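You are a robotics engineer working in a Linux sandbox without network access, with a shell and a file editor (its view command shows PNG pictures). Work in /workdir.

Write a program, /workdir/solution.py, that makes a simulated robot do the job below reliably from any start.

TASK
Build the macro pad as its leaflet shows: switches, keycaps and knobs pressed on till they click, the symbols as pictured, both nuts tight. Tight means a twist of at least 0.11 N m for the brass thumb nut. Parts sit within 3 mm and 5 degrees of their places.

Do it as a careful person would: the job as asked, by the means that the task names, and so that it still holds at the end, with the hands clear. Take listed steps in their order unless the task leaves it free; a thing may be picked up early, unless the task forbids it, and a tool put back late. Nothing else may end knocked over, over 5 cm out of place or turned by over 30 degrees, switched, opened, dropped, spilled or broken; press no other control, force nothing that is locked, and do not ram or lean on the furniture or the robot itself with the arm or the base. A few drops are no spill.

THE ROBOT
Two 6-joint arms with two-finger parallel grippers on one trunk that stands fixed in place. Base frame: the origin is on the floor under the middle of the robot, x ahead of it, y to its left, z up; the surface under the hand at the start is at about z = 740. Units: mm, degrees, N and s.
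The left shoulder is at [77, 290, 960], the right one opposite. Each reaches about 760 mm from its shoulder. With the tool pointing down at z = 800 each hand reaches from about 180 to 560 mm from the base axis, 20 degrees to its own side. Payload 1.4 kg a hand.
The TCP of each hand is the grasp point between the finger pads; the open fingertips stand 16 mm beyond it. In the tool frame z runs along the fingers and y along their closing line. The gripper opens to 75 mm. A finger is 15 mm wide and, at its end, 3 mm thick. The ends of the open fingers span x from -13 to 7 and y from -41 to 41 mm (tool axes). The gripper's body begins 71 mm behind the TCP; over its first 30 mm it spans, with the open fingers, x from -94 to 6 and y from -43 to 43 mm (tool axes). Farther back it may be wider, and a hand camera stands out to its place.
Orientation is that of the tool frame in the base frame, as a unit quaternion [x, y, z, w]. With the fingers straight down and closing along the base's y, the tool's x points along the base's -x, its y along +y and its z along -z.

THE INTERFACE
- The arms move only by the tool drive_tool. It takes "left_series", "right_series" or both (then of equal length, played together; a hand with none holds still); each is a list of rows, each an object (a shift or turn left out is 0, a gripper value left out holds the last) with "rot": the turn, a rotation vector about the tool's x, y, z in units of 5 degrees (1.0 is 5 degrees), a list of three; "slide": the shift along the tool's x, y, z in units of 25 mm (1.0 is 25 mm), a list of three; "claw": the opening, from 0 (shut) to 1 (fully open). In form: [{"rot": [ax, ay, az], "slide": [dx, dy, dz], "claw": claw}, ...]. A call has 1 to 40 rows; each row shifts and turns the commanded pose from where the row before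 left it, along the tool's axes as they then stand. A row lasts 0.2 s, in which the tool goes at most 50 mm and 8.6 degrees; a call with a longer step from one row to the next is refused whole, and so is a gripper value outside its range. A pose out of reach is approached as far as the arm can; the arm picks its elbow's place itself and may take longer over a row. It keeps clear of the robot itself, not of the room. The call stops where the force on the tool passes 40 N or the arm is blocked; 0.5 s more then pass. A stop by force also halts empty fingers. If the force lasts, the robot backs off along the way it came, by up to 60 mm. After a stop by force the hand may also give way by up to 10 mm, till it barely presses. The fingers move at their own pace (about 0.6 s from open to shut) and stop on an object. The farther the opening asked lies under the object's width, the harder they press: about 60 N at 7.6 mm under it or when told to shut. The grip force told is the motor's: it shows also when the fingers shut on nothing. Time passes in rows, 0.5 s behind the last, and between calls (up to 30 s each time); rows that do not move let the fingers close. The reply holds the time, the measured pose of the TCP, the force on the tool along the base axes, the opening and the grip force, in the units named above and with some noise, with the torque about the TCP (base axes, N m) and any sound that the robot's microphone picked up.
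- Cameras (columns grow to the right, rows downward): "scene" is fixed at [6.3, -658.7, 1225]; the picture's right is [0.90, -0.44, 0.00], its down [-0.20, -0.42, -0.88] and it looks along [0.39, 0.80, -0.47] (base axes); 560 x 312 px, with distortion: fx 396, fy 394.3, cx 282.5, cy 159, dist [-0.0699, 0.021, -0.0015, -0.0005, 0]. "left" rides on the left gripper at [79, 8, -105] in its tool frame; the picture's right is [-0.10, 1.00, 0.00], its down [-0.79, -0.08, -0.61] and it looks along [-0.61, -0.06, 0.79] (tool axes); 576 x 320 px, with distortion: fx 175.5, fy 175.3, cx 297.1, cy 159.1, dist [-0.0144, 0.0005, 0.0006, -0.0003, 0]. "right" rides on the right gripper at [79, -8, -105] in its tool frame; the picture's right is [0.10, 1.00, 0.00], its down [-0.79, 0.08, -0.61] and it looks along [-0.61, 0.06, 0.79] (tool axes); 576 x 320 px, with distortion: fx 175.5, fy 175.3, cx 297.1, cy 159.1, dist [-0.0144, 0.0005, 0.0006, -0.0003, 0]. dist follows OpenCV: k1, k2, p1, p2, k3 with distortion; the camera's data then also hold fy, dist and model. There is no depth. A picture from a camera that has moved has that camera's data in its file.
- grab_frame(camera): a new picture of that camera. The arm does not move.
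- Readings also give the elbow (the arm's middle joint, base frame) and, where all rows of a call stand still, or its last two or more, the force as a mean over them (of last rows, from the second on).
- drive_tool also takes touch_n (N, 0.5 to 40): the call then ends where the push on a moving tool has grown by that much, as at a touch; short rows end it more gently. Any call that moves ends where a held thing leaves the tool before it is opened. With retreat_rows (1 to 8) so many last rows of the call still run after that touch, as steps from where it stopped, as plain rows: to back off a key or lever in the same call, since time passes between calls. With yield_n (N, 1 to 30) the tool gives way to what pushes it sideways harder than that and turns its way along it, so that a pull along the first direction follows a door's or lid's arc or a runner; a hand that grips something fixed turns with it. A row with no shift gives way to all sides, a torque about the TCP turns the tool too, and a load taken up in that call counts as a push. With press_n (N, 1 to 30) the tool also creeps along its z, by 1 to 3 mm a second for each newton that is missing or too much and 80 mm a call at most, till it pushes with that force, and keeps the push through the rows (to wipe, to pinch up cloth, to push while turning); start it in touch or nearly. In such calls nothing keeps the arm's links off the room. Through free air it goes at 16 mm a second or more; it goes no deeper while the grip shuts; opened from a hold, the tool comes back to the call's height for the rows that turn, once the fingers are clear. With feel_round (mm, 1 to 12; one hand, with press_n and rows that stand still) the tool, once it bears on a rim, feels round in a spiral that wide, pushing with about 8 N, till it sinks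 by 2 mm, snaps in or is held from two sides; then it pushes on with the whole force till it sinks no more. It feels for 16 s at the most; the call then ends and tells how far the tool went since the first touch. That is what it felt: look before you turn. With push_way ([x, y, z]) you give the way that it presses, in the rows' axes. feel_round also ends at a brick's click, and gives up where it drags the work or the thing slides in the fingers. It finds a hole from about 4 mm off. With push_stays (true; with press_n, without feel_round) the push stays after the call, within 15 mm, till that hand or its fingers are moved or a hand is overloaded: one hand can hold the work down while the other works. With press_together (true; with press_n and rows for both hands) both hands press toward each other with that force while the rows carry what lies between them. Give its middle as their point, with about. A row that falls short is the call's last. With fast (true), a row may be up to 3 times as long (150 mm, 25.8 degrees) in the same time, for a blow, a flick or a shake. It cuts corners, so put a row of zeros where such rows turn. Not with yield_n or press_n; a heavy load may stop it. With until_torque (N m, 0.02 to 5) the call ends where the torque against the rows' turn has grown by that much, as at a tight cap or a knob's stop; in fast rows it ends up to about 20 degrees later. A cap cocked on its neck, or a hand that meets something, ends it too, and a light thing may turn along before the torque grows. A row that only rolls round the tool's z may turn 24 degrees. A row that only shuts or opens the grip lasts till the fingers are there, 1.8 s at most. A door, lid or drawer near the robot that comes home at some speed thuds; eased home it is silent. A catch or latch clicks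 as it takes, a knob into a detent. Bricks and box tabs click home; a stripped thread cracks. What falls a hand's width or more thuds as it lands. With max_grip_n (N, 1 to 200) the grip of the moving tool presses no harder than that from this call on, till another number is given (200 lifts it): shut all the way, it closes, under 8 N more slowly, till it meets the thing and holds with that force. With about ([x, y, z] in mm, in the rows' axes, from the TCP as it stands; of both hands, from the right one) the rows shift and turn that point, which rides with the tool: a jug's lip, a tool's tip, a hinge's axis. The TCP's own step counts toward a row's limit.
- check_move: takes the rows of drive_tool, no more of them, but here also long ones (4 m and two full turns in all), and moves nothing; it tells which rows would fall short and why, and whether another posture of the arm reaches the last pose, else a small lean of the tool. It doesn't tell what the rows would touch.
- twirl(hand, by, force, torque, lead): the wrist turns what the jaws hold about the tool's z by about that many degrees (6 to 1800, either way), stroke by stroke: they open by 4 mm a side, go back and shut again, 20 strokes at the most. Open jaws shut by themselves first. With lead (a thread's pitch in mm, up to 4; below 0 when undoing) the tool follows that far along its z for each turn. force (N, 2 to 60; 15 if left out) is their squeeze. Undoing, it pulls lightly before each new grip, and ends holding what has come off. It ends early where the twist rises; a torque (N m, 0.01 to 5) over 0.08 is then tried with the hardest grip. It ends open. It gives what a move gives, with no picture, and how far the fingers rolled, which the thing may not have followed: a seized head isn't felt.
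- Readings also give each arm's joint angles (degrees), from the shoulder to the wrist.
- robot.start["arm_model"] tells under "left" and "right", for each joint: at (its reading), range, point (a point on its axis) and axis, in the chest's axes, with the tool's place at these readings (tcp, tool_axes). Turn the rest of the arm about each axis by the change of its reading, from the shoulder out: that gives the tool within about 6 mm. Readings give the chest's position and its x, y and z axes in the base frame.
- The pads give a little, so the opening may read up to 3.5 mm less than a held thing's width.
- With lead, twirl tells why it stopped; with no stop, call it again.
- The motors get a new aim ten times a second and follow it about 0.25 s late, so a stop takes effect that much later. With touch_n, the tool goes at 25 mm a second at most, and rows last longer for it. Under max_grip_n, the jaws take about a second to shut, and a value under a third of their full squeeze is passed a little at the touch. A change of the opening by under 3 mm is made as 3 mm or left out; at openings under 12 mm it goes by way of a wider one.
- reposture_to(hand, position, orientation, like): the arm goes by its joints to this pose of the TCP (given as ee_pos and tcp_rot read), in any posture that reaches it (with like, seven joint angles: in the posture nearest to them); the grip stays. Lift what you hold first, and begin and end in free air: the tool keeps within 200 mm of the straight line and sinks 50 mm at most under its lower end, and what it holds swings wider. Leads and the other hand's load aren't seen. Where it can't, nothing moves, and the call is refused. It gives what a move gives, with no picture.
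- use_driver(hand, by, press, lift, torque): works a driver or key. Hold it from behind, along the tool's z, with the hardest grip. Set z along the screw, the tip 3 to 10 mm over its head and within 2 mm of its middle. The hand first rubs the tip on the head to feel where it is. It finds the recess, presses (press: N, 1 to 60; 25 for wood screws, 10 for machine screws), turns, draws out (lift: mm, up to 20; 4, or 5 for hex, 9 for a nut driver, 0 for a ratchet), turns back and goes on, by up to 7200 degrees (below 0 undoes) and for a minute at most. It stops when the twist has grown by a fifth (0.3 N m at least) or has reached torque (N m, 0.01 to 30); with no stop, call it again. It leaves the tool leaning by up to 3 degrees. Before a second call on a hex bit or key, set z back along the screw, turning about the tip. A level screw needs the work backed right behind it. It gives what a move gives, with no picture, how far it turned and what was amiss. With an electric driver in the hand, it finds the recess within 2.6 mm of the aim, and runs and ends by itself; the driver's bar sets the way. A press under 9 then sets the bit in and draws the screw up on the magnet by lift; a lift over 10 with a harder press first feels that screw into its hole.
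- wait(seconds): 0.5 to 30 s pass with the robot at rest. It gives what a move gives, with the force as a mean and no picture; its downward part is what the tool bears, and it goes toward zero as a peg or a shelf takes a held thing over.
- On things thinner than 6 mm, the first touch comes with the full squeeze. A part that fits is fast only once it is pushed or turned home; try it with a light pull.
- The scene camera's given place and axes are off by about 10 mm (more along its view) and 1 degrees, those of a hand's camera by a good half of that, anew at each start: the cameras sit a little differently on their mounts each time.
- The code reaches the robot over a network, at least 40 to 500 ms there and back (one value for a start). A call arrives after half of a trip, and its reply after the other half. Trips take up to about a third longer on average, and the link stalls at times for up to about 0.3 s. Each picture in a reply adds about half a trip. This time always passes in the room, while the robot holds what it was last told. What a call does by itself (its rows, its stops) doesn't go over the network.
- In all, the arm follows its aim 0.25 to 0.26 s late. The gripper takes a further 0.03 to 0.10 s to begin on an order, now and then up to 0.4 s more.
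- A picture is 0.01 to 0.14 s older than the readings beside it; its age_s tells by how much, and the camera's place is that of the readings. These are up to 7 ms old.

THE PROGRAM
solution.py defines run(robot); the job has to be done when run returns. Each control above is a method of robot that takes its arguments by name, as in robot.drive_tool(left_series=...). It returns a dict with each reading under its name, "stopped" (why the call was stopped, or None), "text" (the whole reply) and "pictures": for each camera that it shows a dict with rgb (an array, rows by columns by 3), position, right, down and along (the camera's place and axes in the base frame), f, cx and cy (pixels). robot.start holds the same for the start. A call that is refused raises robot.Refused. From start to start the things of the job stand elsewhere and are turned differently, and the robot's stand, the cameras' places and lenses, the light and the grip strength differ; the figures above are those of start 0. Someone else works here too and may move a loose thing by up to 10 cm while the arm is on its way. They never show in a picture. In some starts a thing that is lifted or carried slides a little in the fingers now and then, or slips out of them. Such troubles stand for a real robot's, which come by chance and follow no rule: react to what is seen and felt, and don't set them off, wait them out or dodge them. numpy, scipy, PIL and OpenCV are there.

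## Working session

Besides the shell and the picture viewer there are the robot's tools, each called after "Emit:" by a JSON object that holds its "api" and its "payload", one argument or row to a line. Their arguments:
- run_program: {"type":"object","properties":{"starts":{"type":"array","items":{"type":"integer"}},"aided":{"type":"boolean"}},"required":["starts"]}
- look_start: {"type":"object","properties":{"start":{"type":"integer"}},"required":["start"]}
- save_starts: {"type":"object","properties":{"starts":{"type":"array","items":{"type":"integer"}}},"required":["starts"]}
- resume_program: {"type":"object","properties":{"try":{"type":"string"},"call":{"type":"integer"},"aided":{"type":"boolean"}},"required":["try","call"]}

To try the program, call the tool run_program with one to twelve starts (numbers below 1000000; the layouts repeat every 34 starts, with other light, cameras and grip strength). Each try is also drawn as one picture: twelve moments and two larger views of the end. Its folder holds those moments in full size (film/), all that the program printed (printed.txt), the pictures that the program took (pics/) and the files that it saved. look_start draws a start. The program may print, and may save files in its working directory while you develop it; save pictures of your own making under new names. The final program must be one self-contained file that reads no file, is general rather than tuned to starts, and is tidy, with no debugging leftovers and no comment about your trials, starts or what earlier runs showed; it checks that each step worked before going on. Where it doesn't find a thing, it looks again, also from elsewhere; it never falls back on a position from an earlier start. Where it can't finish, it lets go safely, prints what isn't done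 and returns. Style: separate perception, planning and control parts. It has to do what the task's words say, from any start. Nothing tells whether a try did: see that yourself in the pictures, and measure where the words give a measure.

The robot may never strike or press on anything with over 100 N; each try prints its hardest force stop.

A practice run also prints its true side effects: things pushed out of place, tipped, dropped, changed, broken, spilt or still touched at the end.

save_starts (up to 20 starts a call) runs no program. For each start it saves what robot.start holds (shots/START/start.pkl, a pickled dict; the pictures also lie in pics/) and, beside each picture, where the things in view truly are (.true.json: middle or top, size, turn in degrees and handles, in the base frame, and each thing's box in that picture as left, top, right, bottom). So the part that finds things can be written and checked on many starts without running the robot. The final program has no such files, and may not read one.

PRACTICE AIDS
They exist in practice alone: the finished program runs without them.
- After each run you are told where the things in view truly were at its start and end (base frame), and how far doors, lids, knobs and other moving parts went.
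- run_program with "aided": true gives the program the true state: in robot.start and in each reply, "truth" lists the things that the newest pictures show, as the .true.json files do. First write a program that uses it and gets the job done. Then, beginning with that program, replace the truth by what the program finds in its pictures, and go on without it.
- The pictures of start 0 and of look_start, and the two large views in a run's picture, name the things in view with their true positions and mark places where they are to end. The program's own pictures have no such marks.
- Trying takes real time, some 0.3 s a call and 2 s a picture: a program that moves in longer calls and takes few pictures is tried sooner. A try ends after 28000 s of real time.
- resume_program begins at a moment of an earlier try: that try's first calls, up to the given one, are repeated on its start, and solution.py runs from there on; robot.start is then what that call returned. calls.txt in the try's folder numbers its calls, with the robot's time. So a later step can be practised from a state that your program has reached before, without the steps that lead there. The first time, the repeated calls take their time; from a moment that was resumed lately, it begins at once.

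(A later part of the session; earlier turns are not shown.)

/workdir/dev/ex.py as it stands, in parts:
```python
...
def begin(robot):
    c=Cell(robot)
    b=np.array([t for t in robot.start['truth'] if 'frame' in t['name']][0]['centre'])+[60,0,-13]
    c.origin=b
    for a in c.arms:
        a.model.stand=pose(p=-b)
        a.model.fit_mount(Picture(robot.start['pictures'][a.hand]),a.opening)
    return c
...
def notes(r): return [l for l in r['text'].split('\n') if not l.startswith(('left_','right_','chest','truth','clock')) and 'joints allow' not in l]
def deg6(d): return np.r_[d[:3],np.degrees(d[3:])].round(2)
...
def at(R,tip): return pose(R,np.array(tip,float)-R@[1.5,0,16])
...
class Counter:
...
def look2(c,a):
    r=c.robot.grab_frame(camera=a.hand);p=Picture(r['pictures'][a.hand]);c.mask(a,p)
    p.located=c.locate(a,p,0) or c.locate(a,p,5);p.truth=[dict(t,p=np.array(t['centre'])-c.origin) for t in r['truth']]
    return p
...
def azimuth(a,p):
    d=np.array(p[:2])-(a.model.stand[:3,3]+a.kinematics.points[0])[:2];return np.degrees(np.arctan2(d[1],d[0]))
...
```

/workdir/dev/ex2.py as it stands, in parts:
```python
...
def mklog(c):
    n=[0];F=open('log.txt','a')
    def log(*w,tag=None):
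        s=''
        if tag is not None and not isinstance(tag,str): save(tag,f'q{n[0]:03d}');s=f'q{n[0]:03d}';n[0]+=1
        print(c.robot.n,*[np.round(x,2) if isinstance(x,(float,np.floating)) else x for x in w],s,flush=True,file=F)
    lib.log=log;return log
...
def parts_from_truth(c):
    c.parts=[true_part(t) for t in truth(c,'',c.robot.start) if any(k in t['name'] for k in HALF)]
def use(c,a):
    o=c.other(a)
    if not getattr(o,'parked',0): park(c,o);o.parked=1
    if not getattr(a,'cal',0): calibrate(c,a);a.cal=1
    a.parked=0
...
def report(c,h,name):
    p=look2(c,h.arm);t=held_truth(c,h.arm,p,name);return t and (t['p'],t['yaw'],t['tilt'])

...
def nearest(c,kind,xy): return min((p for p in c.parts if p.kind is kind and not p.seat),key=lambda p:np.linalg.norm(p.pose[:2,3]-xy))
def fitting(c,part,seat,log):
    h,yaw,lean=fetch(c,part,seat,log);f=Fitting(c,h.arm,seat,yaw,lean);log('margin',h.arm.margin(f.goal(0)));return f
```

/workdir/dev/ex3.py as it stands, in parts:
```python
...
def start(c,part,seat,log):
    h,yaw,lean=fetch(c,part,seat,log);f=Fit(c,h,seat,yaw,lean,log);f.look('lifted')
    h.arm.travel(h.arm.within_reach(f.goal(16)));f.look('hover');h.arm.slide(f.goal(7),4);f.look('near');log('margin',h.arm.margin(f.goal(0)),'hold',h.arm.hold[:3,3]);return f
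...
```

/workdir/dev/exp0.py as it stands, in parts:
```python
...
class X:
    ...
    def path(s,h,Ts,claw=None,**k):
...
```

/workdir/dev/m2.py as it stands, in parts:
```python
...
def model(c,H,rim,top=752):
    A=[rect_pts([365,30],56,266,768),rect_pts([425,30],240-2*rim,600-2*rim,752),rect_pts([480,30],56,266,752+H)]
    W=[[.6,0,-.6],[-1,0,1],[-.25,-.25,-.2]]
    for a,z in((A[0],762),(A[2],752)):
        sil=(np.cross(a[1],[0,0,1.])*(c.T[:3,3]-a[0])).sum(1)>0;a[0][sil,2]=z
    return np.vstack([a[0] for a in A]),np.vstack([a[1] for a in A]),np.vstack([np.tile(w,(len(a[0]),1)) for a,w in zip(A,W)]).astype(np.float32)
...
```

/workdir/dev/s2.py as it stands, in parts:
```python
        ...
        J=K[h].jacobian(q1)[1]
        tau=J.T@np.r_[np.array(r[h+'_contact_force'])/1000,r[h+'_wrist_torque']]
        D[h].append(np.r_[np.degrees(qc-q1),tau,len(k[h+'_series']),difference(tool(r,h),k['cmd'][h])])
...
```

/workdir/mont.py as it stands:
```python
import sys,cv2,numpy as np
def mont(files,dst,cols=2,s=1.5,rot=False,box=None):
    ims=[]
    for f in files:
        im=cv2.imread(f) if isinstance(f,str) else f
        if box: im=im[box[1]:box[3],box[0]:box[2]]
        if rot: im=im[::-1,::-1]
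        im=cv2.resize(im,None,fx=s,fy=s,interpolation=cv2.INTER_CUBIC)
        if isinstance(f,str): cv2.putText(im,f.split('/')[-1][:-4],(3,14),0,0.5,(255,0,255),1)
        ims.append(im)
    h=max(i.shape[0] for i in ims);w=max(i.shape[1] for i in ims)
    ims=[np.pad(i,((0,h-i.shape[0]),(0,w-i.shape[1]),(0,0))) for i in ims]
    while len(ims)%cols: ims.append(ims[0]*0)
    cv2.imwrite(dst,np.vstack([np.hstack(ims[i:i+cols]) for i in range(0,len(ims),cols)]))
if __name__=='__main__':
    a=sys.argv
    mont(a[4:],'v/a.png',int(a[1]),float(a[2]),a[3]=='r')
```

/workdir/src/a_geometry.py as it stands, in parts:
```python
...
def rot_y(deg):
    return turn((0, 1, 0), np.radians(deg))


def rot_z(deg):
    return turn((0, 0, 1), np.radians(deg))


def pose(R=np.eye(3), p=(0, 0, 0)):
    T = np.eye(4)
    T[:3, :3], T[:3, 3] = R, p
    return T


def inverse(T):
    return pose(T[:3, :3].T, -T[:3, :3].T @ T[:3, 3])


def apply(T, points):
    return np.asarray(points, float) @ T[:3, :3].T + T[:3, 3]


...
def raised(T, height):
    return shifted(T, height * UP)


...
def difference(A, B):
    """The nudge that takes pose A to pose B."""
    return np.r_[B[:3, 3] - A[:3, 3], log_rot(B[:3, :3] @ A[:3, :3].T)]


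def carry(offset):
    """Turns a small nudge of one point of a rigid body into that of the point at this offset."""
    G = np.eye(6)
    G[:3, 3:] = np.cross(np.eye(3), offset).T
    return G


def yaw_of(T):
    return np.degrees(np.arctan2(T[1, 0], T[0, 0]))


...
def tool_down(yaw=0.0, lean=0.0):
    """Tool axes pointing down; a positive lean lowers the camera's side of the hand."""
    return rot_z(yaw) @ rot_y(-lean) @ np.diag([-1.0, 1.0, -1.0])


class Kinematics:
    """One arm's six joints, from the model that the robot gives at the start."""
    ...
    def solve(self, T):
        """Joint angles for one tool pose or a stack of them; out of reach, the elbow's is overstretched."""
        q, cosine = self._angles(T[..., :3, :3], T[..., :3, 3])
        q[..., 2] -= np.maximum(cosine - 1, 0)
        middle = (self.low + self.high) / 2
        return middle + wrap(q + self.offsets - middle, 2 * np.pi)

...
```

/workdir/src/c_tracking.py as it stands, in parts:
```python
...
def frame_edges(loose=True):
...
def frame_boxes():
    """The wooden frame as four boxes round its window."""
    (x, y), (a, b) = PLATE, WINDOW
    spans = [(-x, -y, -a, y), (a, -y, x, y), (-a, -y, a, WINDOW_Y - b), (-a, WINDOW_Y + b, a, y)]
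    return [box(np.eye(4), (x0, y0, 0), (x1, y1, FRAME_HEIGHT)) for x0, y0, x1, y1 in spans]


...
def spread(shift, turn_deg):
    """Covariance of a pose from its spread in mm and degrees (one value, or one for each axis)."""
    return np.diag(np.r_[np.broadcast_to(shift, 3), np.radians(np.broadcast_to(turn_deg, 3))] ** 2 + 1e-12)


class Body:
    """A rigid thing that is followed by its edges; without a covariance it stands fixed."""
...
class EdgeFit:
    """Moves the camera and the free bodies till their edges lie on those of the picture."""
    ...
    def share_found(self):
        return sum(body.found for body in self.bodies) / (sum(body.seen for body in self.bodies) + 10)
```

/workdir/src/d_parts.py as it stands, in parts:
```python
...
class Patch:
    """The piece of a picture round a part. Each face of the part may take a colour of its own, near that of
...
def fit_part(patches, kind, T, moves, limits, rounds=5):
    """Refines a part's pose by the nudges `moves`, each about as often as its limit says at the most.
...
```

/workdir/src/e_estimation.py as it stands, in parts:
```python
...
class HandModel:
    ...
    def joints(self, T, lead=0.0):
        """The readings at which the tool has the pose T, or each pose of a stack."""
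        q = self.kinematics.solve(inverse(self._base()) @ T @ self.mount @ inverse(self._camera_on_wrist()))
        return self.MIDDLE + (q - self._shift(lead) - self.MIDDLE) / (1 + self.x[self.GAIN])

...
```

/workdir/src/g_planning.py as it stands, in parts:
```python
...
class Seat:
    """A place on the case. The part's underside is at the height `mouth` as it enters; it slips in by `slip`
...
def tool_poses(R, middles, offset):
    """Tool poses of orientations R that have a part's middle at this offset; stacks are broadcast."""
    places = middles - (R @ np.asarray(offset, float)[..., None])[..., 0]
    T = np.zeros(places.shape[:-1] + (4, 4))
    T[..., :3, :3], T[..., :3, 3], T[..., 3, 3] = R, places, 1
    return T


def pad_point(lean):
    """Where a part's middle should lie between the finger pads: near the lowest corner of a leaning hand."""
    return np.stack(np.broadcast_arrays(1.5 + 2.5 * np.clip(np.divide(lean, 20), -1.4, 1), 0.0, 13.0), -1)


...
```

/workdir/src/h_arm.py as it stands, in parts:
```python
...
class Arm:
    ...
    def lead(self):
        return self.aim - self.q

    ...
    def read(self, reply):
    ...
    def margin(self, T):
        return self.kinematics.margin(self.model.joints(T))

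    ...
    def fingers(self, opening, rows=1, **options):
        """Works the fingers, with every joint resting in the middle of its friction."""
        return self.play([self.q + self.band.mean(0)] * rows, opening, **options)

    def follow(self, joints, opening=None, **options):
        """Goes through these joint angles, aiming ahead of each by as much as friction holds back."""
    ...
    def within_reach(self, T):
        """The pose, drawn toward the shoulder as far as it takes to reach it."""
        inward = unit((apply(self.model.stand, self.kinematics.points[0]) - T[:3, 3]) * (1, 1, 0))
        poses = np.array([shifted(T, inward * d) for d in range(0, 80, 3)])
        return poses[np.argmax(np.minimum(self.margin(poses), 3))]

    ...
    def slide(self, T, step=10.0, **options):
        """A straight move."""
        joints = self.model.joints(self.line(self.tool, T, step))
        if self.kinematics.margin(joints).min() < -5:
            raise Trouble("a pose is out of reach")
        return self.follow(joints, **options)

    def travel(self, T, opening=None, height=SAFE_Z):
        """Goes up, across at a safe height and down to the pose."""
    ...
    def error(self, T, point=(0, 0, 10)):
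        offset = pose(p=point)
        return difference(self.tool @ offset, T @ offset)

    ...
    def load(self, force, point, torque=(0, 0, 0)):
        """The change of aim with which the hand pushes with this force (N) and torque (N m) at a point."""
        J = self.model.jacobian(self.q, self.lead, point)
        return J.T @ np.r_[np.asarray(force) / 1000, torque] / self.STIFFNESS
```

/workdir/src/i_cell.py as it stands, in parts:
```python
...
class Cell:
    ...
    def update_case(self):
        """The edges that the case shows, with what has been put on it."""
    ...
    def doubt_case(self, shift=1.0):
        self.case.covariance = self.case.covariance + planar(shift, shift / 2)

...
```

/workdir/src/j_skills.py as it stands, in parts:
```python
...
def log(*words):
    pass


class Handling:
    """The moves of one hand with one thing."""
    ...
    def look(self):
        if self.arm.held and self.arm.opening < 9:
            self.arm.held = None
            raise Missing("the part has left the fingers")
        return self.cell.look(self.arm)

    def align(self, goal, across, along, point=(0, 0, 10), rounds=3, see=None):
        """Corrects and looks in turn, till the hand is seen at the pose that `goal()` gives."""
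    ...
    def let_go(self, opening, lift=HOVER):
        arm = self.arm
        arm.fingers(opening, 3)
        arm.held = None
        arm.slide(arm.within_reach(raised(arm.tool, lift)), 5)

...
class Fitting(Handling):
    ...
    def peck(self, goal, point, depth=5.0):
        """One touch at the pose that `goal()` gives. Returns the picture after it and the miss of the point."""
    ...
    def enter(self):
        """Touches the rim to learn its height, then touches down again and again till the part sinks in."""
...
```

```bash
cd /workdir; cat src/j_skills.py; cat dev/lib.py dev/ex.py dev/ex2.py; cat solution.py
```

```text
# =============================================================================
# Control: taking, putting down and fitting
# =============================================================================
class Missing(Trouble):
    """A part is not where it was, or has left the fingers."""


def log(*words):
    pass


class Handling:
    """The moves of one hand with one thing."""
    GRIP_N = 35.0

    def __init__(self, cell, arm):
        self.cell, self.arm = cell, arm

    def look(self):
        if self.arm.held and self.arm.opening < 9:
            self.arm.held = None
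            raise Missing("the part has left the fingers")
        return self.cell.look(self.arm)

    def align(self, goal, across, along, point=(0, 0, 10), rounds=3, see=None):
        """Corrects and looks in turn, till the hand is seen at the pose that `goal()` gives."""
        for _ in range(rounds):
            self.arm.settle(goal(), across, along, point, 8)
            picture = self.look()
            if see:
                see(picture)
            if self.arm.settle(goal(), 1.25 * across, 1.25 * along, point, 0):
                break
        return picture

    def take(self, part, grip):
        arm, kind = self.arm, part.kind
        level = inverse(part.pose) @ grip.tool

        def see(picture, slack=1.5):
            moves, limits = freedoms(kind, part.pose, False, (slack, slack, 0.02), 3.0)
            if tilt_of(part.pose) % 180 > 10:
                moves, limits = np.vstack([moves[:3], np.r_[0, 0, 0, np.radians(2.5) * UP]]), np.r_[limits[:3], 1.0]
            gain, part.pose = fit_part([Patch(picture, part.pose[:3, 3])], kind, part.pose, moves, limits)
            return gain

        arm.travel(raised(grip.tool, HOVER), grip.opening)
        picture = self.look()
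        gain = see(picture, 3.0)
        log("hover", gain, part.pose[:3, 3])
        if gain < 40:
            raise Missing(f"the {kind.name} is not where it was")
        arm.settle(raised(part.pose @ level, HOVER), 2.0, 4.0, tries=4)
        for height, across, along in ((10, 0.9, 2.0), (0, 0.8, 0.6)):
            arm.slide(raised(part.pose @ level, height + 1), 4)
            self.align(lambda: raised(part.pose @ level, height), across, along, rounds=2, see=see)
        arm.fingers(0, 2, max_grip_n=self.GRIP_N)
        hold = inverse(arm.tool) @ part.pose
        hold[1, 3] = 0
        if grip.square:
            hold[:3, :3] = squared(kind, hold[:3, :3])
        arm.held, arm.hold = part, hold
        log("closed", arm.opening, hold[:3, 3], "wanted", grip.hold[:3, 3])
        arm.slide(arm.within_reach(raised(arm.tool, HOVER)), 6)
        arm.hold = shifted(arm.hold, self.see_held(self.look()))

    def see_held(self, picture, reach=4.0, level=False):
        """How the picture shifts the held part in the hand: across the line of sight, or on the level."""
        arm, kind = self.arm, self.arm.held.kind
        tool = picture.pose @ inverse(arm.model.mount)
        T, across = tool @ arm.hold, tool[:3, 1]
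        way = unit(np.cross(across, UP if level else T[:3, 3] - picture.eye))
        patch = Patch(picture, T[:3, 3], 19)
        steps = np.linspace(-reach, reach, 2 * int(reach / 0.8) + 1)
        best = max(steps, key=lambda step: patch.explain(kind, shifted(T, step * way))[0] - step ** 2)
        moves = np.c_[0.4 * np.array([way, across]), np.zeros((2, 3))]
        gain, seen = fit_part([patch], kind, shifted(T, best * way), moves, np.array([4.0, 1.2]))
        shift = (seen[:3, 3] - T[:3, 3]) @ way
        log("   held", gain, shift)
        return shift * way @ tool[:3, :3] * (gain > 60)

    def let_go(self, opening, lift=HOVER):
        arm = self.arm
        arm.fingers(opening, 3)
        arm.held = None
        arm.slide(arm.within_reach(raised(arm.tool, lift)), 5)

    def put_down(self, part, tool, opening):
        arm, kind = self.arm, part.kind
        spot = (tool @ arm.hold)[:3, 3]

        def goal(height):
            T = resting(kind, tool[:3, :3] @ arm.hold[:3, :3], spot) @ inverse(arm.hold)
            return raised(T, height + max(0, 0.7 - apply(T, hand_points(0)[0])[:, 2].min()))

        arm.travel(goal(HOVER))
        arm.hold = shifted(arm.hold, self.see_held(self.look()))
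        arm.slide(goal(5), 5)
        self.align(lambda: goal(4), 2.5, 1.5, rounds=1)
        arm.slide(goal(0.5), 1.5)
        arm.settle(goal(0), 4.0, 0.6, tries=5)
        part.pose = arm.tool @ arm.hold
        self.let_go(opening + 4)

    def push(self, force, point):
        """Leans on a point of the hand from above with this force, and eases off. Tells whether that clicked."""
        arm = self.arm
        rest, heard = arm.q + arm.band.mean(0), len(arm.heard)
        load = arm.load(-force * UP, apply(arm.tool, point))
        arm.play([rest + share * load for share in (0.25, 0.5, 0.75, 1, 1, 1, 1, 0.6, 0.2)])
        return len(arm.heard) > heard


class Fitting(Handling):
    """Brings a held part into its seat."""
    SEARCH = [(0, 0)] * 4 + [0.4 * np.sqrt(i) * np.array([np.cos(2.4 * i), np.sin(2.4 * i)]) for i in range(2, 30)]
    SUNK = 2.0

    def __init__(self, cell, arm, seat, yaw, lean):
        super().__init__(cell, arm)
        self.seat, self.kind, self.yaw, self.lean = seat, seat.kind, yaw, lean
        self.trim, self.pecks = np.zeros(6), 0

    @property
    def foot(self):
        return apply(self.arm.hold, (0, 0, -self.kind.height / 2))

    def goal(self, height, aside=(0, 0)):
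        R = self.cell.case.pose[:3, :3] @ tool_down(self.yaw, self.lean)
        R = exp_rot(np.cross(R @ self.arm.hold[:3, 2], UP)) @ R
        return pose(R, self.seat.at(self.seat.mouth + height)[:3, 3] + (*aside, 0) - R @ self.arm.hold[:3, 3])

    def peck(self, goal, point, depth=5.0):
        """One touch at the pose that `goal()` gives. Returns the picture after it and the miss of the point."""
        arm = self.arm
        arm.peck(goal(), self.trim, max(5.0, 3 - arm.error(goal(), point)[2]), depth)
        self.cell.doubt_case(0.3)
        picture = self.look()
        miss = arm.error(goal())
        miss[:3] = arm.error(goal(), point)[:3] * (1, 1, 0) - np.cross(miss[3:], arm.tool[:3, :3] @ point) * (1, 1, 0)
        self.trim += miss * max(0.35, 1 / (1 + 0.7 * self.pecks))
        self.pecks += 1
        return picture, -arm.error(goal(), point)[:3]

    def enter(self):
        """Touches the rim to learn its height, then touches down again and again till the part sinks in."""
        arm = self.arm
        arm.travel(arm.within_reach(self.goal(16)))
        arm.hold = shifted(arm.hold, self.see_held(self.look()))
        arm.slide(self.goal(10), 4)
        self.align(lambda: self.goal(9), 1.2, 2.0, self.foot, 1)
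        heights, heard = [], len(arm.heard)
        for aside in [(-self.seat.beside, 0)] + self.SEARCH:
            picture, miss = self.peck(lambda: self.goal(0, aside), self.foot)
            log("peck", np.array(aside), miss, arm.force[2], arm.hold[:3, 3], arm.heard[heard:], tag=picture)
            if heights and (miss[2] < -self.SUNK or len(arm.heard) > heard):
                return len(arm.heard) > heard
            if miss[2] < 3.5:
                heights.append(miss[2])
                rim = np.quantile(heights[-3:], 0.5, method="lower")
                heights = [height - rim for height in heights]
                arm.hold = shifted(arm.hold, -rim * arm.tool[2, :3])
                arm.hold = shifted(arm.hold, self.see_held(picture, 2.4, True) * max(0.4, 1 / len(heights)))
        raise Trouble(f"the {self.kind.name} does not go in")

    def press_from_above(self, height, forces):
        """Presses on the part's top with the shut fingers till it clicks."""
        arm = self.arm
        tip = np.array([1.5 + 5.5 * np.sign(self.lean), 0, FINGER_TIP])

        def goal():
            R = self.cell.case.pose[:3, :3] @ tool_down(self.yaw, self.lean)
            return pose(R, apply(self.cell.case.pose, (0, self.seat.y, height)) - R @ tip)

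        arm.fingers(0, 1, max_grip_n=15)
        for _ in range(6):
            _, miss = self.peck(goal, tip, 3.0)
            log("top", miss)
            if np.linalg.norm(miss[:2]) < 1.6:
                for force in forces:
                    if self.push(force, tip):
                        log("click", force)
                        return True
                break
        return False
import os;os.environ["OPENBLAS_NUM_THREADS"]="1"
import glob,pickle,sys,time,json,os
sys.path.insert(0,'/workdir')
from mont import mont
for _f in sorted(glob.glob('/workdir/src/[a-z]_*.py')): exec(compile(open(_f).read(),_f,'exec'))
cv2.setNumThreads(1)
np.set_printoptions(suppress=True,precision=2,linewidth=170)
def draw_edges(pic,bodies,s=2):
    im=cv2.resize(pic.rgb[...,::-1].astype(np.uint8),None,fx=s,fy=s,interpolation=cv2.INTER_CUBIC)
    for b in bodies:
        e=b.edges;X=apply(b.pose,e[:,:3]);v=(pic.eye-X)@b.pose[:3,:3]
        k=np.where(e[:,15]==0,(v*e[:,6:9]).sum(1)*(v*e[:,9:12]).sum(1)<0,True)&(pic.local(X)[:,2]>10)
        for (u,v),kind in zip((pic.project(X[k])+.5)*s-.5,e[k,15]):
            if 0<=u<im.shape[1]-1 and 0<=v<im.shape[0]-1: im[int(round(v)),int(round(u))]=(255,0,255) if kind<2 else (0,255,0)
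    return im
from lib import *
def begin(robot):
    c=Cell(robot)
    b=np.array([t for t in robot.start['truth'] if 'frame' in t['name']][0]['centre'])+[60,0,-13]
    c.origin=b
    for a in c.arms:
        a.model.stand=pose(p=-b)
        a.model.fit_mount(Picture(robot.start['pictures'][a.hand]),a.opening)
    return c
def park(c,a): a.travel(pose(tool_down(a.side*20),np.array([270,a.side*400,960])-c.origin))
def notes(r): return [l for l in r['text'].split('\n') if not l.startswith(('left_','right_','chest','truth','clock')) and 'joints allow' not in l]
def deg6(d): return np.r_[d[:3],np.degrees(d[3:])].round(2)
def truth(c,name,r=None):
    r=r or c.robot.grab_frame(camera='scene')
    return [dict(t,p=np.array(t['centre'])-c.origin) for t in r['truth'] if name in t['name']]
def calibrate(c,a):
    for i in range(3):
        a.travel(pose(tool_down(-a.side*30*i,20),[-60,a.side*(100+30*i),150-30*i]))
        p=c.snap(a);a.model.fit_mount(p,a.opening);c.mask(a,p);c.locate(a,p,0)

def align(c,a,T,across=.7,along=.8,n=3,**k):
    for i in range(n):
        a.settle(T,across,along,**k);p=c.look(a)
        if a.settle(T,across*1.2,along*1.2,tries=0,**k): break
    return p
def at(R,tip): return pose(R,np.array(tip,float)-R@[1.5,0,16])
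def best_yaw(a,p,yaw,period,lean=0):
    c=[(min(a.margin(raised(at(tool_down(y,lean),p),30)),30)-abs(wrap(y+a.side*30))*.05,y) for y in yaw+np.arange(0,360,period)]
    return max(c)[1]
def save(p,name): cv2.imwrite(name+'.png',p.rgb[...,::-1].astype(np.uint8));pickle.dump((p.rgb.astype(np.uint8),p.K,p.dist,p.pose,p.hidden),open(name+'.pk','wb'))
class Counter:
    def __init__(s,robot,n=0): s.r=robot;s.n=n;s.start=robot.start;s.Refused=robot.Refused
    def __getattr__(s,k):
        def f(**a): s.n+=1;return getattr(s.r,k)(**a)
        return f
def checkpoint(c,name,extra=None):
    import copyreg
    r=c.robot
    for o in [c]+c.arms: o.robot=None
    pickle.dump((r.n,c,extra),open(name+'.ck','wb'));print('checkpoint',name,r.n)
    for o in [c]+c.arms: o.robot=r
def restore(robot,path):
    n,c,extra=pickle.load(open(path,'rb'));r=Counter(robot,n)
    for o in [c]+c.arms: o.robot=r
    return c,extra
def find(c,a,t):
    return min(truth(c,t['name'],c.robot.grab_frame(camera=a.hand)),key=lambda u:np.linalg.norm(u['p']-t['p']))
def pick(c,a,t,h,force,yaw=None,lean=0,opening=30):
    R0=tool_down(best_yaw(a,t['p'],0,30,lean),lean)
    a.travel(a.within_reach(at(R0,t['p']+[0,0,60])));t=find(c,a,t)
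    g=t['foot_top_z'][0]-752;yaw=best_yaw(a,t['p'],t['yaw'],90,lean) if yaw is None else yaw
    T=at(tool_down(yaw,lean),[*t['p'][:2],g+h])
    a.travel(raised(T,22),opening=opening,height=50);align(c,a,raised(T,22),1.5,3,1)
    a.slide(raised(T,3),4);align(c,a,T,.9,.7,2)
    a.fingers(0,2,max_grip_n=force);c.look(a)
    P=pose(rot_z(yaw),[*t['p'][:2],g]);H=inverse(a.tool)@P;H[1,3]=0
    H[:3,:3]=exp_rot(log_rot(H[:3,:3]@(inverse(T)@P)[:3,:3].T)*[0,1,0])@(inverse(T)@P)[:3,:3]
    o=a.opening;a.slide(raised(a.tool,25),8);print('picked',t['name'],t['p'],'hold',H[:3,3],o,a.opening,notes(a.reply))
    return H
def rep(c,a,H,G,tag,look=False):
    if look: p=c.look(a)
    print('   ',tag,deg6(difference(G,a.tool@H)),'F',a.force,'op',a.opening,notes(a.reply))
    if look: return p
HALF={'switch':7.9,'nut':7,'keycap':6,'knob':8.5}
def kind(t): return [k for k in HALF if k in t['name']][0]
def look2(c,a):
    r=c.robot.grab_frame(camera=a.hand);p=Picture(r['pictures'][a.hand]);c.mask(a,p)
    p.located=c.locate(a,p,0) or c.locate(a,p,5);p.truth=[dict(t,p=np.array(t['centre'])-c.origin) for t in r['truth']]
    return p
def held_truth(c,a,p,k):
    L=[t for t in p.truth if k in t['name']];tip=apply(a.tool,(1.5,0,14))
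    t=min(L,key=lambda t:np.linalg.norm(t['p']-tip)) if L else None
    return t
def refine_hold(c,a,H,k,T,n=7):
    rng=np.random.default_rng(1);X=[]
    for i in range(n):
        a.slide(shifted(T,rng.uniform(-3,3,3)),3);p=look2(c,a);t=held_truth(c,a,p,k)
        if t: X.append(apply(inverse(a.tool),t['p']))
    X=np.array(X);H=H.copy();old=H[:3,3].copy();H[:3,3]=X.mean(0)-H[:3,2]*HALF[k]
    print('hold',old,'->',H[:3,3],'sd',X.std(0));return H
def doubt(c): c.case.covariance=c.case.covariance+planar(1,.5)
def press_to(a,q0,F,point): return a.play([q0+a.load([0,0,-F],point)]*2)
def view_pose(a,point,dist,yaw,lean):
    R=tool_down(yaw,lean);cam=a.model.mount[:3,3];ray=rot_y(-23)@UP
    return pose(R,np.array(point,float)-R@(cam+dist*ray))
def azimuth(a,p):
    d=np.array(p[:2])-(a.model.stand[:3,3]+a.kinematics.points[0])[:2];return np.degrees(np.arctan2(d[1],d[0]))
def keep(c,a,tag,D,**k):
    p=look2(c,a);D.append(dict(k,tag=tag,hand=a.hand,rgb=p.rgb.astype(np.uint8),K=p.K,dist=p.dist,pose=p.pose,hidden=np.packbits(p.hidden),located=p.located,share=p.share,truth=p.truth,tool=a.tool,opening=a.opening,cov=getattr(p,'covariance',None),step=getattr(p,'step',None)));return p
def kind_of(t): return [k for k in KINDS if k.name in t['name']][0]
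def in_hand(a,p,k,H,slack=(2,.7,.4,2.)):
    tool=p.pose@inverse(a.model.mount);T=tool@H;x,y,z=tool[:3,:3].T;up=T[:3,2];fw=np.cross(y,up)
    moves=np.array([np.r_[.4*fw,0,0,0],np.r_[.4*y,0,0,0],np.r_[.4*up,0,0,0],np.r_[0,0,0,np.radians(2.5)*y]])
    g,T=fit_part([Patch(p,T[:3,3])],k,T,moves,np.array(slack)/[.4,.4,.4,2.5]*.25)
    return g,inverse(tool)@T
def pick2(c,a,t,h,force,yaw=None,lean=0,opening=30):
    k=kind_of(t)
    R0=tool_down(best_yaw(a,t['p'],0,30,lean),lean)
    a.travel(a.within_reach(at(R0,t['p']+[0,0,60])));t=find(c,a,t)
    g=t['foot_top_z'][0]-752;yaw=best_yaw(a,t['p'],t['yaw'],90,lean) if yaw is None else yaw
    T=at(tool_down(yaw,lean),[*t['p'][:2],g+h])
    a.travel(raised(T,22),opening=opening,height=50);p=align(c,a,raised(T,22),1.5,3,1)
    P=pose(rot_z(t['yaw']),[*t['p'][:2],g+k.height/2]);_,P=fit_part([Patch(p,P[:3,3])],k,P,*freedoms(k,P,False,(2,2,.05)))
    T=at(tool_down(yaw,lean),[*P[:2,3],g+h])
    a.slide(raised(T,3),4);align(c,a,T,.9,.7,2)
    a.fingers(0,2,max_grip_n=force);p=c.look(a)
    P=pose(rot_z(yaw+(90*round(wrap(yaw_of(P)-yaw)/90) if k.period else 0)),P[:3,3]);H=inverse(a.tool)@P;H[1,3]=0
    H[:3,:3]=exp_rot(log_rot(H[:3,:3]@(inverse(T)@P)[:3,:3].T)*[0,1,0])@(inverse(T)@P)[:3,:3]
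    g1,H1=in_hand(a,p,k,H,(4,2,.1,.5))
    o=a.opening;a.slide(raised(a.tool,25),8);g2,H2=in_hand(a,c.look(a),k,H1)
    print('picked',t['name'],t['p'],'hold',H[:3,3],H1[:3,3],H2[:3,3],deg6(difference(H1,H2)),round(g1),round(g2),o,a.opening,notes(a.reply))
    return H1
import lib
from ex import *
T0=[0]
def mklog(c):
    n=[0];F=open('log.txt','a')
    def log(*w,tag=None):
        s=''
        if tag is not None and not isinstance(tag,str): save(tag,f'q{n[0]:03d}');s=f'q{n[0]:03d}';n[0]+=1
        print(c.robot.n,*[np.round(x,2) if isinstance(x,(float,np.floating)) else x for x in w],s,flush=True,file=F)
    lib.log=log;return log
def true_part(t):
    k=kind_of(t);return Part(k,resting(k,rot_z(t['yaw']),t['p']))
def parts_from_truth(c):
    c.parts=[true_part(t) for t in truth(c,'',c.robot.start) if any(k in t['name'] for k in HALF)]
def use(c,a):
    o=c.other(a)
    if not getattr(o,'parked',0): park(c,o);o.parked=1
    if not getattr(a,'cal',0): calibrate(c,a);a.cal=1
    a.parked=0
def fetch(c,part,seat,log):
    for i in range(4):
        t0=time.process_time();P=Planner(c.arms,c.solids(part),part,seat);d=P.direct();s=P.staged() if d[0]>REGRASP_COST else (np.inf,)
        way=d if d[0]<=s[0] else s;g=way[1]
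        log(part.kind.name,part.pose[:3,3],'direct',d[0],'staged',s[0],g.arm.hand,g.yaw,g.lean,g.opening,way[2] if way is d else way[2][:3,3],'cpu',time.process_time()-t0)
        use(c,g.arm);h=Handling(c,g.arm);h.take(part,g)
        if way is d: return h,d[2],g.lean
        h.put_down(part,s[2],g.opening)
def report(c,h,name):
    p=look2(c,h.arm);t=held_truth(c,h.arm,p,name);return t and (t['p'],t['yaw'],t['tilt'])

def guarded(f):
    def run(robot):
        import traceback
        try: f(robot)
        except Exception as e:
            print(repr(e));print(''.join(traceback.format_exc().splitlines(True)[-14:]),file=open('log.txt','a'))
    return run

def nearest(c,kind,xy): return min((p for p in c.parts if p.kind is kind and not p.seat),key=lambda p:np.linalg.norm(p.pose[:2,3]-xy))
def fitting(c,part,seat,log):
    h,yaw,lean=fetch(c,part,seat,log);f=Fitting(c,h.arm,seat,yaw,lean);log('margin',h.arm.margin(f.goal(0)));return f
import sys; sys.path.insert(0,'/workdir/dev')
from ex2 import *
@guarded
def run(robot):
    robot=Counter(robot);c=begin(robot);log=mklog(c);parts_from_truth(c)
    def done(part,seat): part.seat=seat;c.update_case()
    def nut():
        seat=Seat(c.case,NUT,STUDS_Y[0]);part=nearest(c,NUT,(0,150));f=fitting(c,part,seat,log);f.enter();a=f.arm;log(report(c,f,'nut'))
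        for i in range(5):
            r=robot.twirl(hand=a.hand,by=720,force=15,torque=.13,lead=.8);a.read(r);a.resync();a.held=None;c.doubt_case(2);log(notes(r),report(c,f,'nut'),apply(a.tool,(1.5,0,16)),c.case.pose[:2,3],yaw_of(c.case.pose),a.opening)
            if 'stopped' in r['text']: break
        f.let_go(30,40);done(part,seat)
    def knob():
        seat=Seat(c.case,KNOB,SHAFTS_Y[0]);part=nearest(c,KNOB,(0,-150));f=fitting(c,part,seat,log);ok=f.enter();log(report(c,f,'knob'))
        for F in (6,10,14,18,24,30):
            if ok: break
            ok=f.push(F,f.foot);log('push',F,ok,report(c,f,'knob'),f.arm.error(f.goal(0),f.foot)[:3])
        f.let_go(28,40);done(part,seat)
    def switch(i):
        seat=Seat(c.case,SWITCH,SOCKETS_Y[i]);part=nearest(c,SWITCH,(0,150));f=fitting(c,part,seat,log);ok=f.enter()
        f.let_go(21,18);log(ok or f.press_from_above(12,(12,18)),report(c,f,'switch'));done(part,seat)
    def cap(i):
        k=KEYCAPS[i];seat=Seat(c.case,k,SOCKETS_Y[i]);part=nearest(c,k,(0,0));f=fitting(c,part,seat,log);ok=f.enter()
        for F in (6,10,14):
            if ok: break
            ok=f.push(F,f.foot);log('push',F,ok)
        f.let_go(24,30);log(report(c,f,k.name));done(part,seat)
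    for job in (lambda:switch(1),lambda:switch(2),lambda:cap(2),lambda:cap(1),knob,nut):
        try: job()
        except Trouble as e:
            log('TROUBLE',e)
            for a in c.arms:
                if a.held: Handling(c,a).let_go(30,40)
```

View /workdir/start0/pics/000_scene.png

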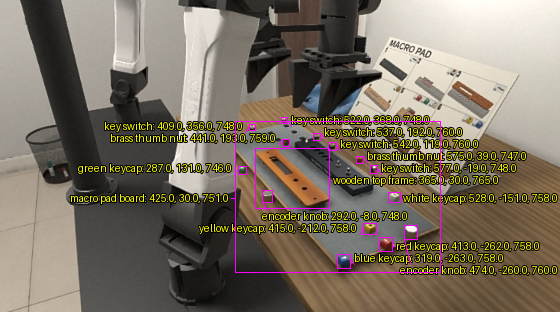

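```bash
cd /workdir; ls shots | tr '\n' ' '; ls shots/4 shots/4/pics; cat mont.py; cat dev/pr.sh; cat runs/031_start4/printed.txt | head -40; ls v | head -50
```

```text
0 1 10 11 12 13 14 15 16 17 18 19 2 20 21 22 23 24 25 26 27 28 29 3 30 31 32 33 34 35 4 5 6 7 8 9 shots/4:
pics
start.pkl

shots/4/pics:
000_left.json
000_left.png
000_left.true.json
000_right.json
000_right.png
000_right.true.json
000_scene.json
000_scene.png
000_scene.true.json
import sys,cv2,numpy as np
def mont(files,dst,cols=2,s=1.5,rot=False,box=None):
    ims=[]
    for f in files:
        im=cv2.imread(f) if isinstance(f,str) else f
        if box: im=im[box[1]:box[3],box[0]:box[2]]
        if rot: im=im[::-1,::-1]
        im=cv2.resize(im,None,fx=s,fy=s,interpolation=cv2.INTER_CUBIC)
        if isinstance(f,str): cv2.putText(im,f.split('/')[-1][:-4],(3,14),0,0.5,(255,0,255),1)
        ims.append(im)
    h=max(i.shape[0] for i in ims);w=max(i.shape[1] for i in ims)
    ims=[np.pad(i,((0,h-i.shape[0]),(0,w-i.shape[1]),(0,0))) for i in ims]
    while len(ims)%cols: ims.append(ims[0]*0)
    cv2.imwrite(dst,np.vstack([np.hstack(ims[i:i+cols]) for i in range(0,len(ims),cols)]))
if __name__=='__main__':
    a=sys.argv
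    mont(a[4:],'v/a.png',int(a[1]),float(a[2]),a[3]=='r')
#!/bin/bash
cd /workdir; n=$(ls runs | tail -1 | cut -c1-3); for d in runs/${n}_*$4; do echo "== $d"; grep -E "${3:-.}" $d/log.txt | cut -c1-${1:-200} | tail -${2:-60}; done
a.png
b.png
c.png
```

```bash
cd /workdir; grep -i "twirl\|room\|rolled" runs/031_*/log.txt | cut -c1-420 | head -8; cat > /tmp/a.py <<'E'
import sys; sys.path.insert(0,'/workdir/dev')
from lib import *
s=pickle.load(open('/workdir/shots/4/start.pkl','rb'))
print(s['arm_model']['left']['range'])
K=Kinematics(s,'left')
print(K.axes,K.points,K.tool)
for z in (765,790,810):
  for r in range(440,580,15):
    print(z,r,[round(float(K.margin(K.solve(pose(tool_down(0,l),(77+r,290,z))))),0) for l in (-10,0,5,10,20,30)])
seen=set()
for i in range(34):
    t=json.load(open(f'/workdir/shots/{i}/pics/000_scene.true.json'))
    t=t['things'] if isinstance(t,dict) else t
    f=[u for u in t if 'frame' in u['name']][0]['centre']
    cx,cy=f[0]+115,f[1]
    print(i,cx,cy,[int(min(np.hypot(cx-77,cy+y-290),np.hypot(cx-77,cy+y+290))) for y in (118,82,6,-6,-35,-75,-118)],end=' | ' if i%2==0 else '\n')
E
python3 /tmp/a.py
```

```text
runs/031_start15/log.txt:347 ['fingers rolled: 3.0', 'strokes: 3', 'stopped: the arm has no room for the strokes'] (array([ 54., 118.,  38.]), -160.0, 0) [ 50.35 114.86  24.61] [54.53 -0.01] 0.29 16.2 
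runs/031_start22/log.txt:391 ['fingers rolled: 3.0', 'strokes: 3', 'stopped: the arm has no room for the strokes'] (array([ 53., 117.,  38.]), -173.0, 0) [ 47.9  114.39  20.38] [53.67 -0.29] 0.46 16.6 
runs/031_start29/log.txt:252 ['fingers rolled: 3.0', 'strokes: 3', 'stopped: the arm has no room for the strokes'] (array([ 54., 118.,  38.]), -168.0, 0) [ 49.93 116.32  25.22] [54.27  0.16] 0.27 16.6 
runs/031_start4/log.txt:271 ['fingers rolled: 0.0', 'strokes: 0', 'stopped: the wrist has no room to roll'] (array([ 55., 118.,  39.]), -81.0, 2) [ 55.44 119.92  35.37] [55.02  0.49] -0.21 15.9 
[[-148.0, 173.0], [-88.0, 118.0], [0.0, 0.0], [2.0, 175.0], [-88.0, 88.0], [2.0, 178.0], [-118.0, 118.0]]
[[ 0.    0.   -1.  ]
 [ 0.69  0.73  0.  ]
 [ 0.69  0.73  0.  ]
 [ 0.69  0.73  0.  ]
 [ 0.73 -0.69  0.01]
 [-0.01 -0.    1.  ]] [[  59.98  300.12  919.  ]
 [  74.49  286.33  959.9 ]
 [ 126.41  237.15 1214.  ]
 [ 308.57   64.22 1237.7 ]
 [ 337.59   36.84 1163.9 ]
 [ 309.17   64.02 1128.4 ]] [[ -1.     0.     0.01 266.37]
 [  0.     1.     0.    64.21]
 [ -0.01   0.    -1.   997.  ]
 [  0.     0.     0.     1.  ]]
765 440 [-15.0, 27.0, 38.0, 47.0, 66.0, 69.0]
765 455 [-21.0, 19.0, 33.0, 44.0, 62.0, 73.0]
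765 470 [-28.0, 1.0, 24.0, 37.0, 56.0, 72.0]
765 485 [-36.0, -17.0, 10.0, 28.0, 50.0, 66.0]
765 500 [-43.0, -24.0, -14.0, 16.0, 43.0, 61.0]
765 515 [-51.0, -31.0, -21.0, -9.0, 36.0, 55.0]
765 530 [-59.0, -38.0, -28.0, -18.0, 26.0, 49.0]
765 545 [-67.0, -45.0, -35.0, -25.0, 14.0, 42.0]
765 560 [-75.0, -53.0, -43.0, -32.0, -12.0, 34.0]
765 575 [-83.0, -61.0, -50.0, -39.0, -19.0, 24.0]
790 440 [-16.0, 24.0, 34.0, 43.0, 61.0, 70.0]
790 455 [-22.0, 16.0, 30.0, 40.0, 59.0, 74.0]
790 470 [-29.0, -7.0, 21.0, 35.0, 55.0, 71.0]
790 485 [-37.0, -18.0, 6.0, 26.0, 49.0, 65.0]
790 500 [-44.0, -25.0, -15.0, 13.0, 42.0, 60.0]
790 515 [-52.0, -32.0, -22.0, -13.0, 34.0, 54.0]
790 530 [-60.0, -39.0, -29.0, -19.0, 24.0, 48.0]
790 545 [-68.0, -47.0, -36.0, -26.0, 11.0, 41.0]
790 560 [-76.0, -54.0, -44.0, -33.0, -14.0, 32.0]
790 575 [-84.0, -62.0, -51.0, -41.0, -20.0, 23.0]
810 440 [-17.0, 20.0, 31.0, 40.0, 58.0, 71.0]
810 455 [-24.0, 13.0, 26.0, 37.0, 56.0, 74.0]
810 470 [-31.0, -13.0, 18.0, 33.0, 53.0, 69.0]
810 485 [-38.0, -19.0, 0.0, 23.0, 47.0, 64.0]
810 500 [-45.0, -26.0, -17.0, 10.0, 40.0, 59.0]
810 515 [-53.0, -33.0, -24.0, -14.0, 32.0, 53.0]
810 530 [-61.0, -41.0, -31.0, -21.0, 22.0, 46.0]
810 545 [-69.0, -48.0, -38.0, -28.0, 7.0, 39.0]
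810 560 [-77.0, -56.0, -45.0, -35.0, -15.0, 31.0]
810 575 [-85.0, -64.0, -53.0, -42.0, -22.0, 20.0]
0 480.0 30.0 [427, 440, 476, 482, 493, 471, 450] | 1 480.0 -70.0 [470, 489, 462, 456, 443, 428, 415]
2 480.0 -120.0 [495, 475, 439, 435, 425, 414, 406] | 3 530.0 30.0 [474, 486, 519, 525, 535, 515, 495]
4 530.0 -20.0 [492, 507, 530, 524, 510, 493, 477] | 5 430.0 80.0 [364, 375, 407, 413, 429, 453, 433]
6 430.0 -20.0 [401, 420, 448, 440, 424, 403, 384] | 7 480.0 -20.0 [446, 463, 488, 481, 466, 447, 430]
8 480.0 -70.0 [470, 489, 462, 456, 443, 428, 415] | 9 480.0 -20.0 [446, 463, 488, 481, 466, 447, 430]
10 530.0 30.0 [474, 486, 519, 525, 535, 515, 495] | 11 430.0 30.0 [380, 395, 434, 442, 453, 429, 406]
12 430.0 30.0 [380, 395, 434, 442, 453, 429, 406] | 13 480.0 30.0 [427, 440, 476, 482, 493, 471, 450]
14 480.0 -70.0 [470, 489, 462, 456, 443, 428, 415] | 15 430.0 80.0 [364, 375, 407, 413, 429, 453, 433]
16 480.0 -70.0 [470, 489, 462, 456, 443, 428, 415] | 17 430.0 -20.0 [401, 420, 448, 440, 424, 403, 384]
18 580.0 -20.0 [538, 552, 573, 568, 555, 539, 525] | 19 530.0 -70.0 [513, 531, 506, 501, 489, 475, 464]
20 430.0 30.0 [380, 395, 434, 442, 453, 429, 406] | 21 530.0 80.0 [462, 470, 496, 501, 515, 535, 518]
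22 480.0 30.0 [427, 440, 476, 482, 493, 471, 450] | 23 480.0 30.0 [427, 440, 476, 482, 493, 471, 450]
24 530.0 -70.0 [513, 531, 506, 501, 489, 475, 464] | 25 530.0 30.0 [474, 486, 519, 525, 535, 515, 495]
26 480.0 -70.0 [470, 489, 462, 456, 443, 428, 415] | 27 530.0 80.0 [462, 470, 496, 501, 515, 535, 518]
28 530.0 130.0 [454, 459, 478, 482, 493, 510, 531] | 29 430.0 -20.0 [401, 420, 448, 440, 424, 403, 384]
30 430.0 -20.0 [401, 420, 448, 440, 424, 403, 384] | 31 430.0 30.0 [380, 395, 434, 442, 453, 429, 406]
32 430.0 -20.0 [401, 420, 448, 440, 424, 403, 384] | 33 480.0 -20.0 [446, 463, 488, 481, 466, 447, 430]
```

```bash
cd /workdir; cat > /tmp/a.py <<'E'
import sys; sys.path.insert(0,'/workdir/dev')
from lib import *
s=pickle.load(open('/workdir/shots/4/start.pkl','rb'))
K=Kinematics(s,'left')
print('frame, left arm yaw -90: margins for lean 0,10,20,30,35')
for x in (415,435,465,485,500,530,540):
  print(x,[(y,[int(K.margin(K.solve(pose(tool_down(-90,l),(x,y,805))))) for l in (0,10,20,30,35)]) for y in (0,30,60,100)])
print('with sideways tilt 6')
for x in (465,485,500,530,540):
  print(x,[(y,[int(K.margin(K.solve(pose(rot_y(-6)@tool_down(-90,l),(x,y,805))))) for l in (0,10,20,30,35)]) for y in (0,30,60,100)])
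E
python3 /tmp/a.py; python3 - <<'E'
import json
t=json.load(open('/workdir/shots/18/pics/000_scene.true.json'))
print(t if not isinstance(t,dict) else t.keys())
E
```

```text
frame, left arm yaw -90: margins for lean 0,10,20,30,35
415 [(0, [23, 35, 47, 58, 59]), (30, [28, 39, 49, 59, 58]), (60, [32, 41, 50, 59, 57]), (100, [36, 44, 51, 54, 53])]
435 [(0, [18, 32, 44, 55, 59]), (30, [24, 35, 46, 56, 57]), (60, [29, 38, 47, 56, 56]), (100, [33, 41, 48, 53, 52])]
465 [(0, [-12, 22, 38, 49, 54]), (30, [16, 29, 40, 50, 55]), (60, [22, 33, 42, 50, 55]), (100, [28, 36, 43, 50, 50])]
485 [(0, [-19, 7, 28, 41, 46]), (30, [-6, 23, 36, 46, 51]), (60, [17, 28, 38, 47, 51]), (100, [24, 32, 40, 46, 49])]
500 [(0, [-24, -13, 19, 34, 40]), (30, [-16, 12, 29, 41, 45]), (60, [4, 24, 35, 43, 48]), (100, [20, 29, 37, 43, 46])]
530 [(0, [-36, -25, -14, 15, 23]), (30, [-27, -17, 6, 24, 31]), (60, [-20, -11, 19, 31, 36]), (100, [-11, 17, 29, 36, 40])]
540 [(0, [-40, -28, -18, 4, 16]), (30, [-31, -21, -12, 17, 24]), (60, [-24, -15, 10, 25, 30]), (100, [-15, 8, 23, 32, 35])]
with sideways tilt 6
465 [(0, [17, 35, 48, 58, 61]), (30, [28, 40, 50, 60, 60]), (60, [33, 43, 52, 57, 56]), (100, [38, 46, 53, 52, 51])]
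485 [(0, [-2, 26, 40, 51, 55]), (30, [20, 36, 46, 56, 59]), (60, [29, 39, 48, 56, 55]), (100, [34, 43, 50, 51, 50])]
500 [(0, [-15, 16, 33, 45, 50]), (30, [9, 29, 41, 51, 55]), (60, [25, 36, 45, 54, 54]), (100, [31, 40, 47, 50, 49])]
530 [(0, [-26, -15, 15, 31, 37]), (30, [-18, 8, 27, 38, 43]), (60, [-3, 22, 34, 43, 47]), (100, [21, 33, 41, 48, 48])]
540 [(0, [-30, -18, 6, 25, 32]), (30, [-22, -11, 20, 33, 38]), (60, [-14, 14, 29, 39, 43]), (100, [14, 28, 37, 44, 47])]
dict_keys(['time_s', 'things'])
```

```bash
cd /workdir; cat > src/k_frame.py <<'E'


class Framing(Fitting):
    """Takes the wooden frame by its long sides and lowers it over the studs."""
    GRIP_N, OPENING, PAD = 30.0, 66.0, (1.5, 0.0, 9.0)
    STUD_TOP = 16.0

    def __init__(self, cell, arm, yaw, lean, along):
        Handling.__init__(self, cell, arm)
        self.trim, self.pecks = np.zeros(6), 0
        self.level = tool_poses(tool_down(yaw, lean), np.array([0, along, FRAME_HEIGHT / 2]), self.PAD)
        self.grasp = np.array([0, along, 0])

    def see(self, picture, shift=1.0, turn_deg=1.0):
        """Refines the held frame's pose in the hand."""
        arm, in_world = self.arm, picture.pose
        H = carry(arm.hold[:3, 3] - self.PAD) @ np.kron(np.eye(2), arm.hold[:3, :3])
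        doubt = spread((0.5, shift, shift), (2 * turn_deg, 0.7, 0.5))
        frame = Body(frame_edges(), arm.hold, H @ doubt @ H.T, frame_boxes())
        picture.pose = arm.model.mount
        share = EdgeFit(picture, spread(0.01, 0.001), [frame]).run(8 * shift).share_found()
        picture.pose = in_world
        log("   frame", share, frame.seen, np.r_[(d := difference(np.eye(4), self.level @ frame.pose))[:3], np.degrees(d[3:])])
        if share > 0.45:
            arm.hold = frame.pose

    def take(self):
        arm, frame = self.arm, self.cell.frame

        def goal(height):
            return raised(frame.pose @ self.level, height)

        arm.travel(arm.within_reach(goal(30)), self.OPENING)
        self.align(lambda: goal(25), 2.0, 4.0, rounds=1)
        arm.slide(goal(1), 5)
        self.align(lambda: goal(0), 1.2, 1.0, rounds=2)
        arm.fingers(0, 2, max_grip_n=self.GRIP_N)
        arm.held, arm.hold = frame, inverse(self.level)
        log("closed", arm.opening)
        arm.slide(arm.within_reach(raised(arm.tool, 30)), 5)
        self.see(self.look(), 2.0, 2.0)

    def goal(self, height, aside=(0, 0)):
        """The tool's pose with the frame this high over the studs' tops."""
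        case, hold = self.cell.case.pose, self.arm.hold
        R = case[:3, :3] @ self.level[:3, :3]
        R = rot_z(yaw_of(case) - yaw_of(R @ hold[:3, :3])) @ R
        return pose(R, apply(case, self.grasp + (*aside, self.STUD_TOP + height)) - R @ apply(hold, self.grasp))

    def ends(self):
        """Where the two holes are from the studs' tops."""
        studs = np.array([(0, y, 0) for y in STUDS_Y])
        return apply(inverse(self.cell.case.pose) @ self.arm.tool @ self.arm.hold, studs) - studs - self.STUD_TOP * UP
E
python3 - <<'E'
import re
p='/workdir/src/j_skills.py';s=open(p).read()
s=s.replace("if self.arm.held and self.arm.opening < 9:","if self.arm.held and self.arm.opening < 9:")
open(p,'w').write(s)
E
cat > solution.py <<'E'
import sys; sys.path.insert(0,'/workdir/dev')
from ex2 import *
@guarded
def run(robot):
    robot=Counter(robot);c=begin(robot);log=mklog(c);parts_from_truth(c)
    S=int(os.getcwd().split('start')[-1])
    def done(part,seat): part.seat=seat;c.update_case()
    def tr(a,name):
        p=look2(c,a);return [(t['p'],t['yaw'],t['tilt']) for t in p.truth if name in t['name']]
    def frame():
        a=c.arms[0 if c.origin[1]>0 else 1];use(c,a)
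        lean={15:0,29:0,22:20,4:30,13:10}[S]
        f=Framing(c,a,-90*a.side,lean,a.side*(25 if S==4 else 0)-5);f.take()
        a.travel(a.within_reach(f.goal(14)),height=70);f.see(f.look())
        f.align(lambda:f.goal(8),1.2,2.,f.PAD,2,f.see)
        log('margin',a.margin(f.goal(0)),f.ends().ravel(),tr(a,'frame'))
        for i in range(14):
            p,miss=f.peck(lambda:f.goal(0),np.array(f.PAD),7);f.see(p)
            log('peck',f.ends().ravel(),a.force[2],tr(a,'frame'),c.case.pose[:2,3],yaw_of(c.case.pose),tag=p)
            if f.ends()[:,2].max()<-4: break
        f.let_go(72,30);c.framed=True;c.update_case();p=f.look();log('end',tr(a,'frame'),c.case.pose[:2,3],yaw_of(c.case.pose),p.share,tag=p)
    def nut(i):
        seat=Seat(c.case,NUT,STUDS_Y[i]);part=nearest(c,NUT,(0,STUDS_Y[i]));f=fitting(c,part,seat,log);f.enter();a=f.arm;log(report(c,f,'nut'))
        lean=20 if S in (22,4) else 0
        f.let_go(26,12 if lean==0 else 25);done(part,seat);az=azimuth(a,seat.at(0)[:3,3]);foot=12.
        half=45 if lean else 60
        def T(th): return tool_poses(tool_down(az+th,lean),seat.at(foot)[:3,3]+2*UP,pad_point(lean)-(0,0,1.5))
        a.travel(raised(T(half),18),26,height=50);a.slide(T(half),4)
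        for k in range(40):
            p=f.align(lambda:T(half),1.5,1.2,rounds=1)
            P=seat.at(foot);g,P=fit_part([Patch(p,P[:3,3])],NUT,P,np.array([[0,0,.4,0,0,0]]),np.array([4.]));z=P[2,3]-26
            a.fingers(0,1,max_grip_n=15);t0=a.reply[a.hand+'_wrist_torque'][2];o=a.opening
            h=half if foot>7.2 else -half+30 if 0 else half
            st=a.follow(a.model.joints(np.array([T(th) for th in np.linspace(half,-half,int(half/3.5))[1:]])),until_torque=.2)
            t1=a.reply[a.hand+'_wrist_torque'][2];ld=np.degrees(a.lead[3:]);e=a.error(T(-half));F=a.force;nn=notes(a.reply)
            c.doubt_case(3);r=report(c,f,'nut')
            log(k,'z',z,int(g),o,'tq',t0,t1,ld,'F',F,'err',deg6(e),r,c.case.pose[:2,3],yaw_of(c.case.pose),nn)
            a.fingers(26,2);foot=max(6,r[0][2]-26)
            if st and foot<7 or abs(yaw_of(c.case.pose))>15: break
            a.follow(a.model.joints(np.array([T(th) for th in np.linspace(-half,half,int(half/3.5))[1:]])))
        f.let_go(30,40)
    for job in (frame,lambda:nut(0)):
        try: job()
        except Trouble as e:
            log('TROUBLE',e)
            for a in c.arms:
                if a.held: Handling(c,a).let_go(30,40)
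E
python3 -c "
import sys;sys.path.insert(0,'dev');import lib"
```

```text
(no output)
```

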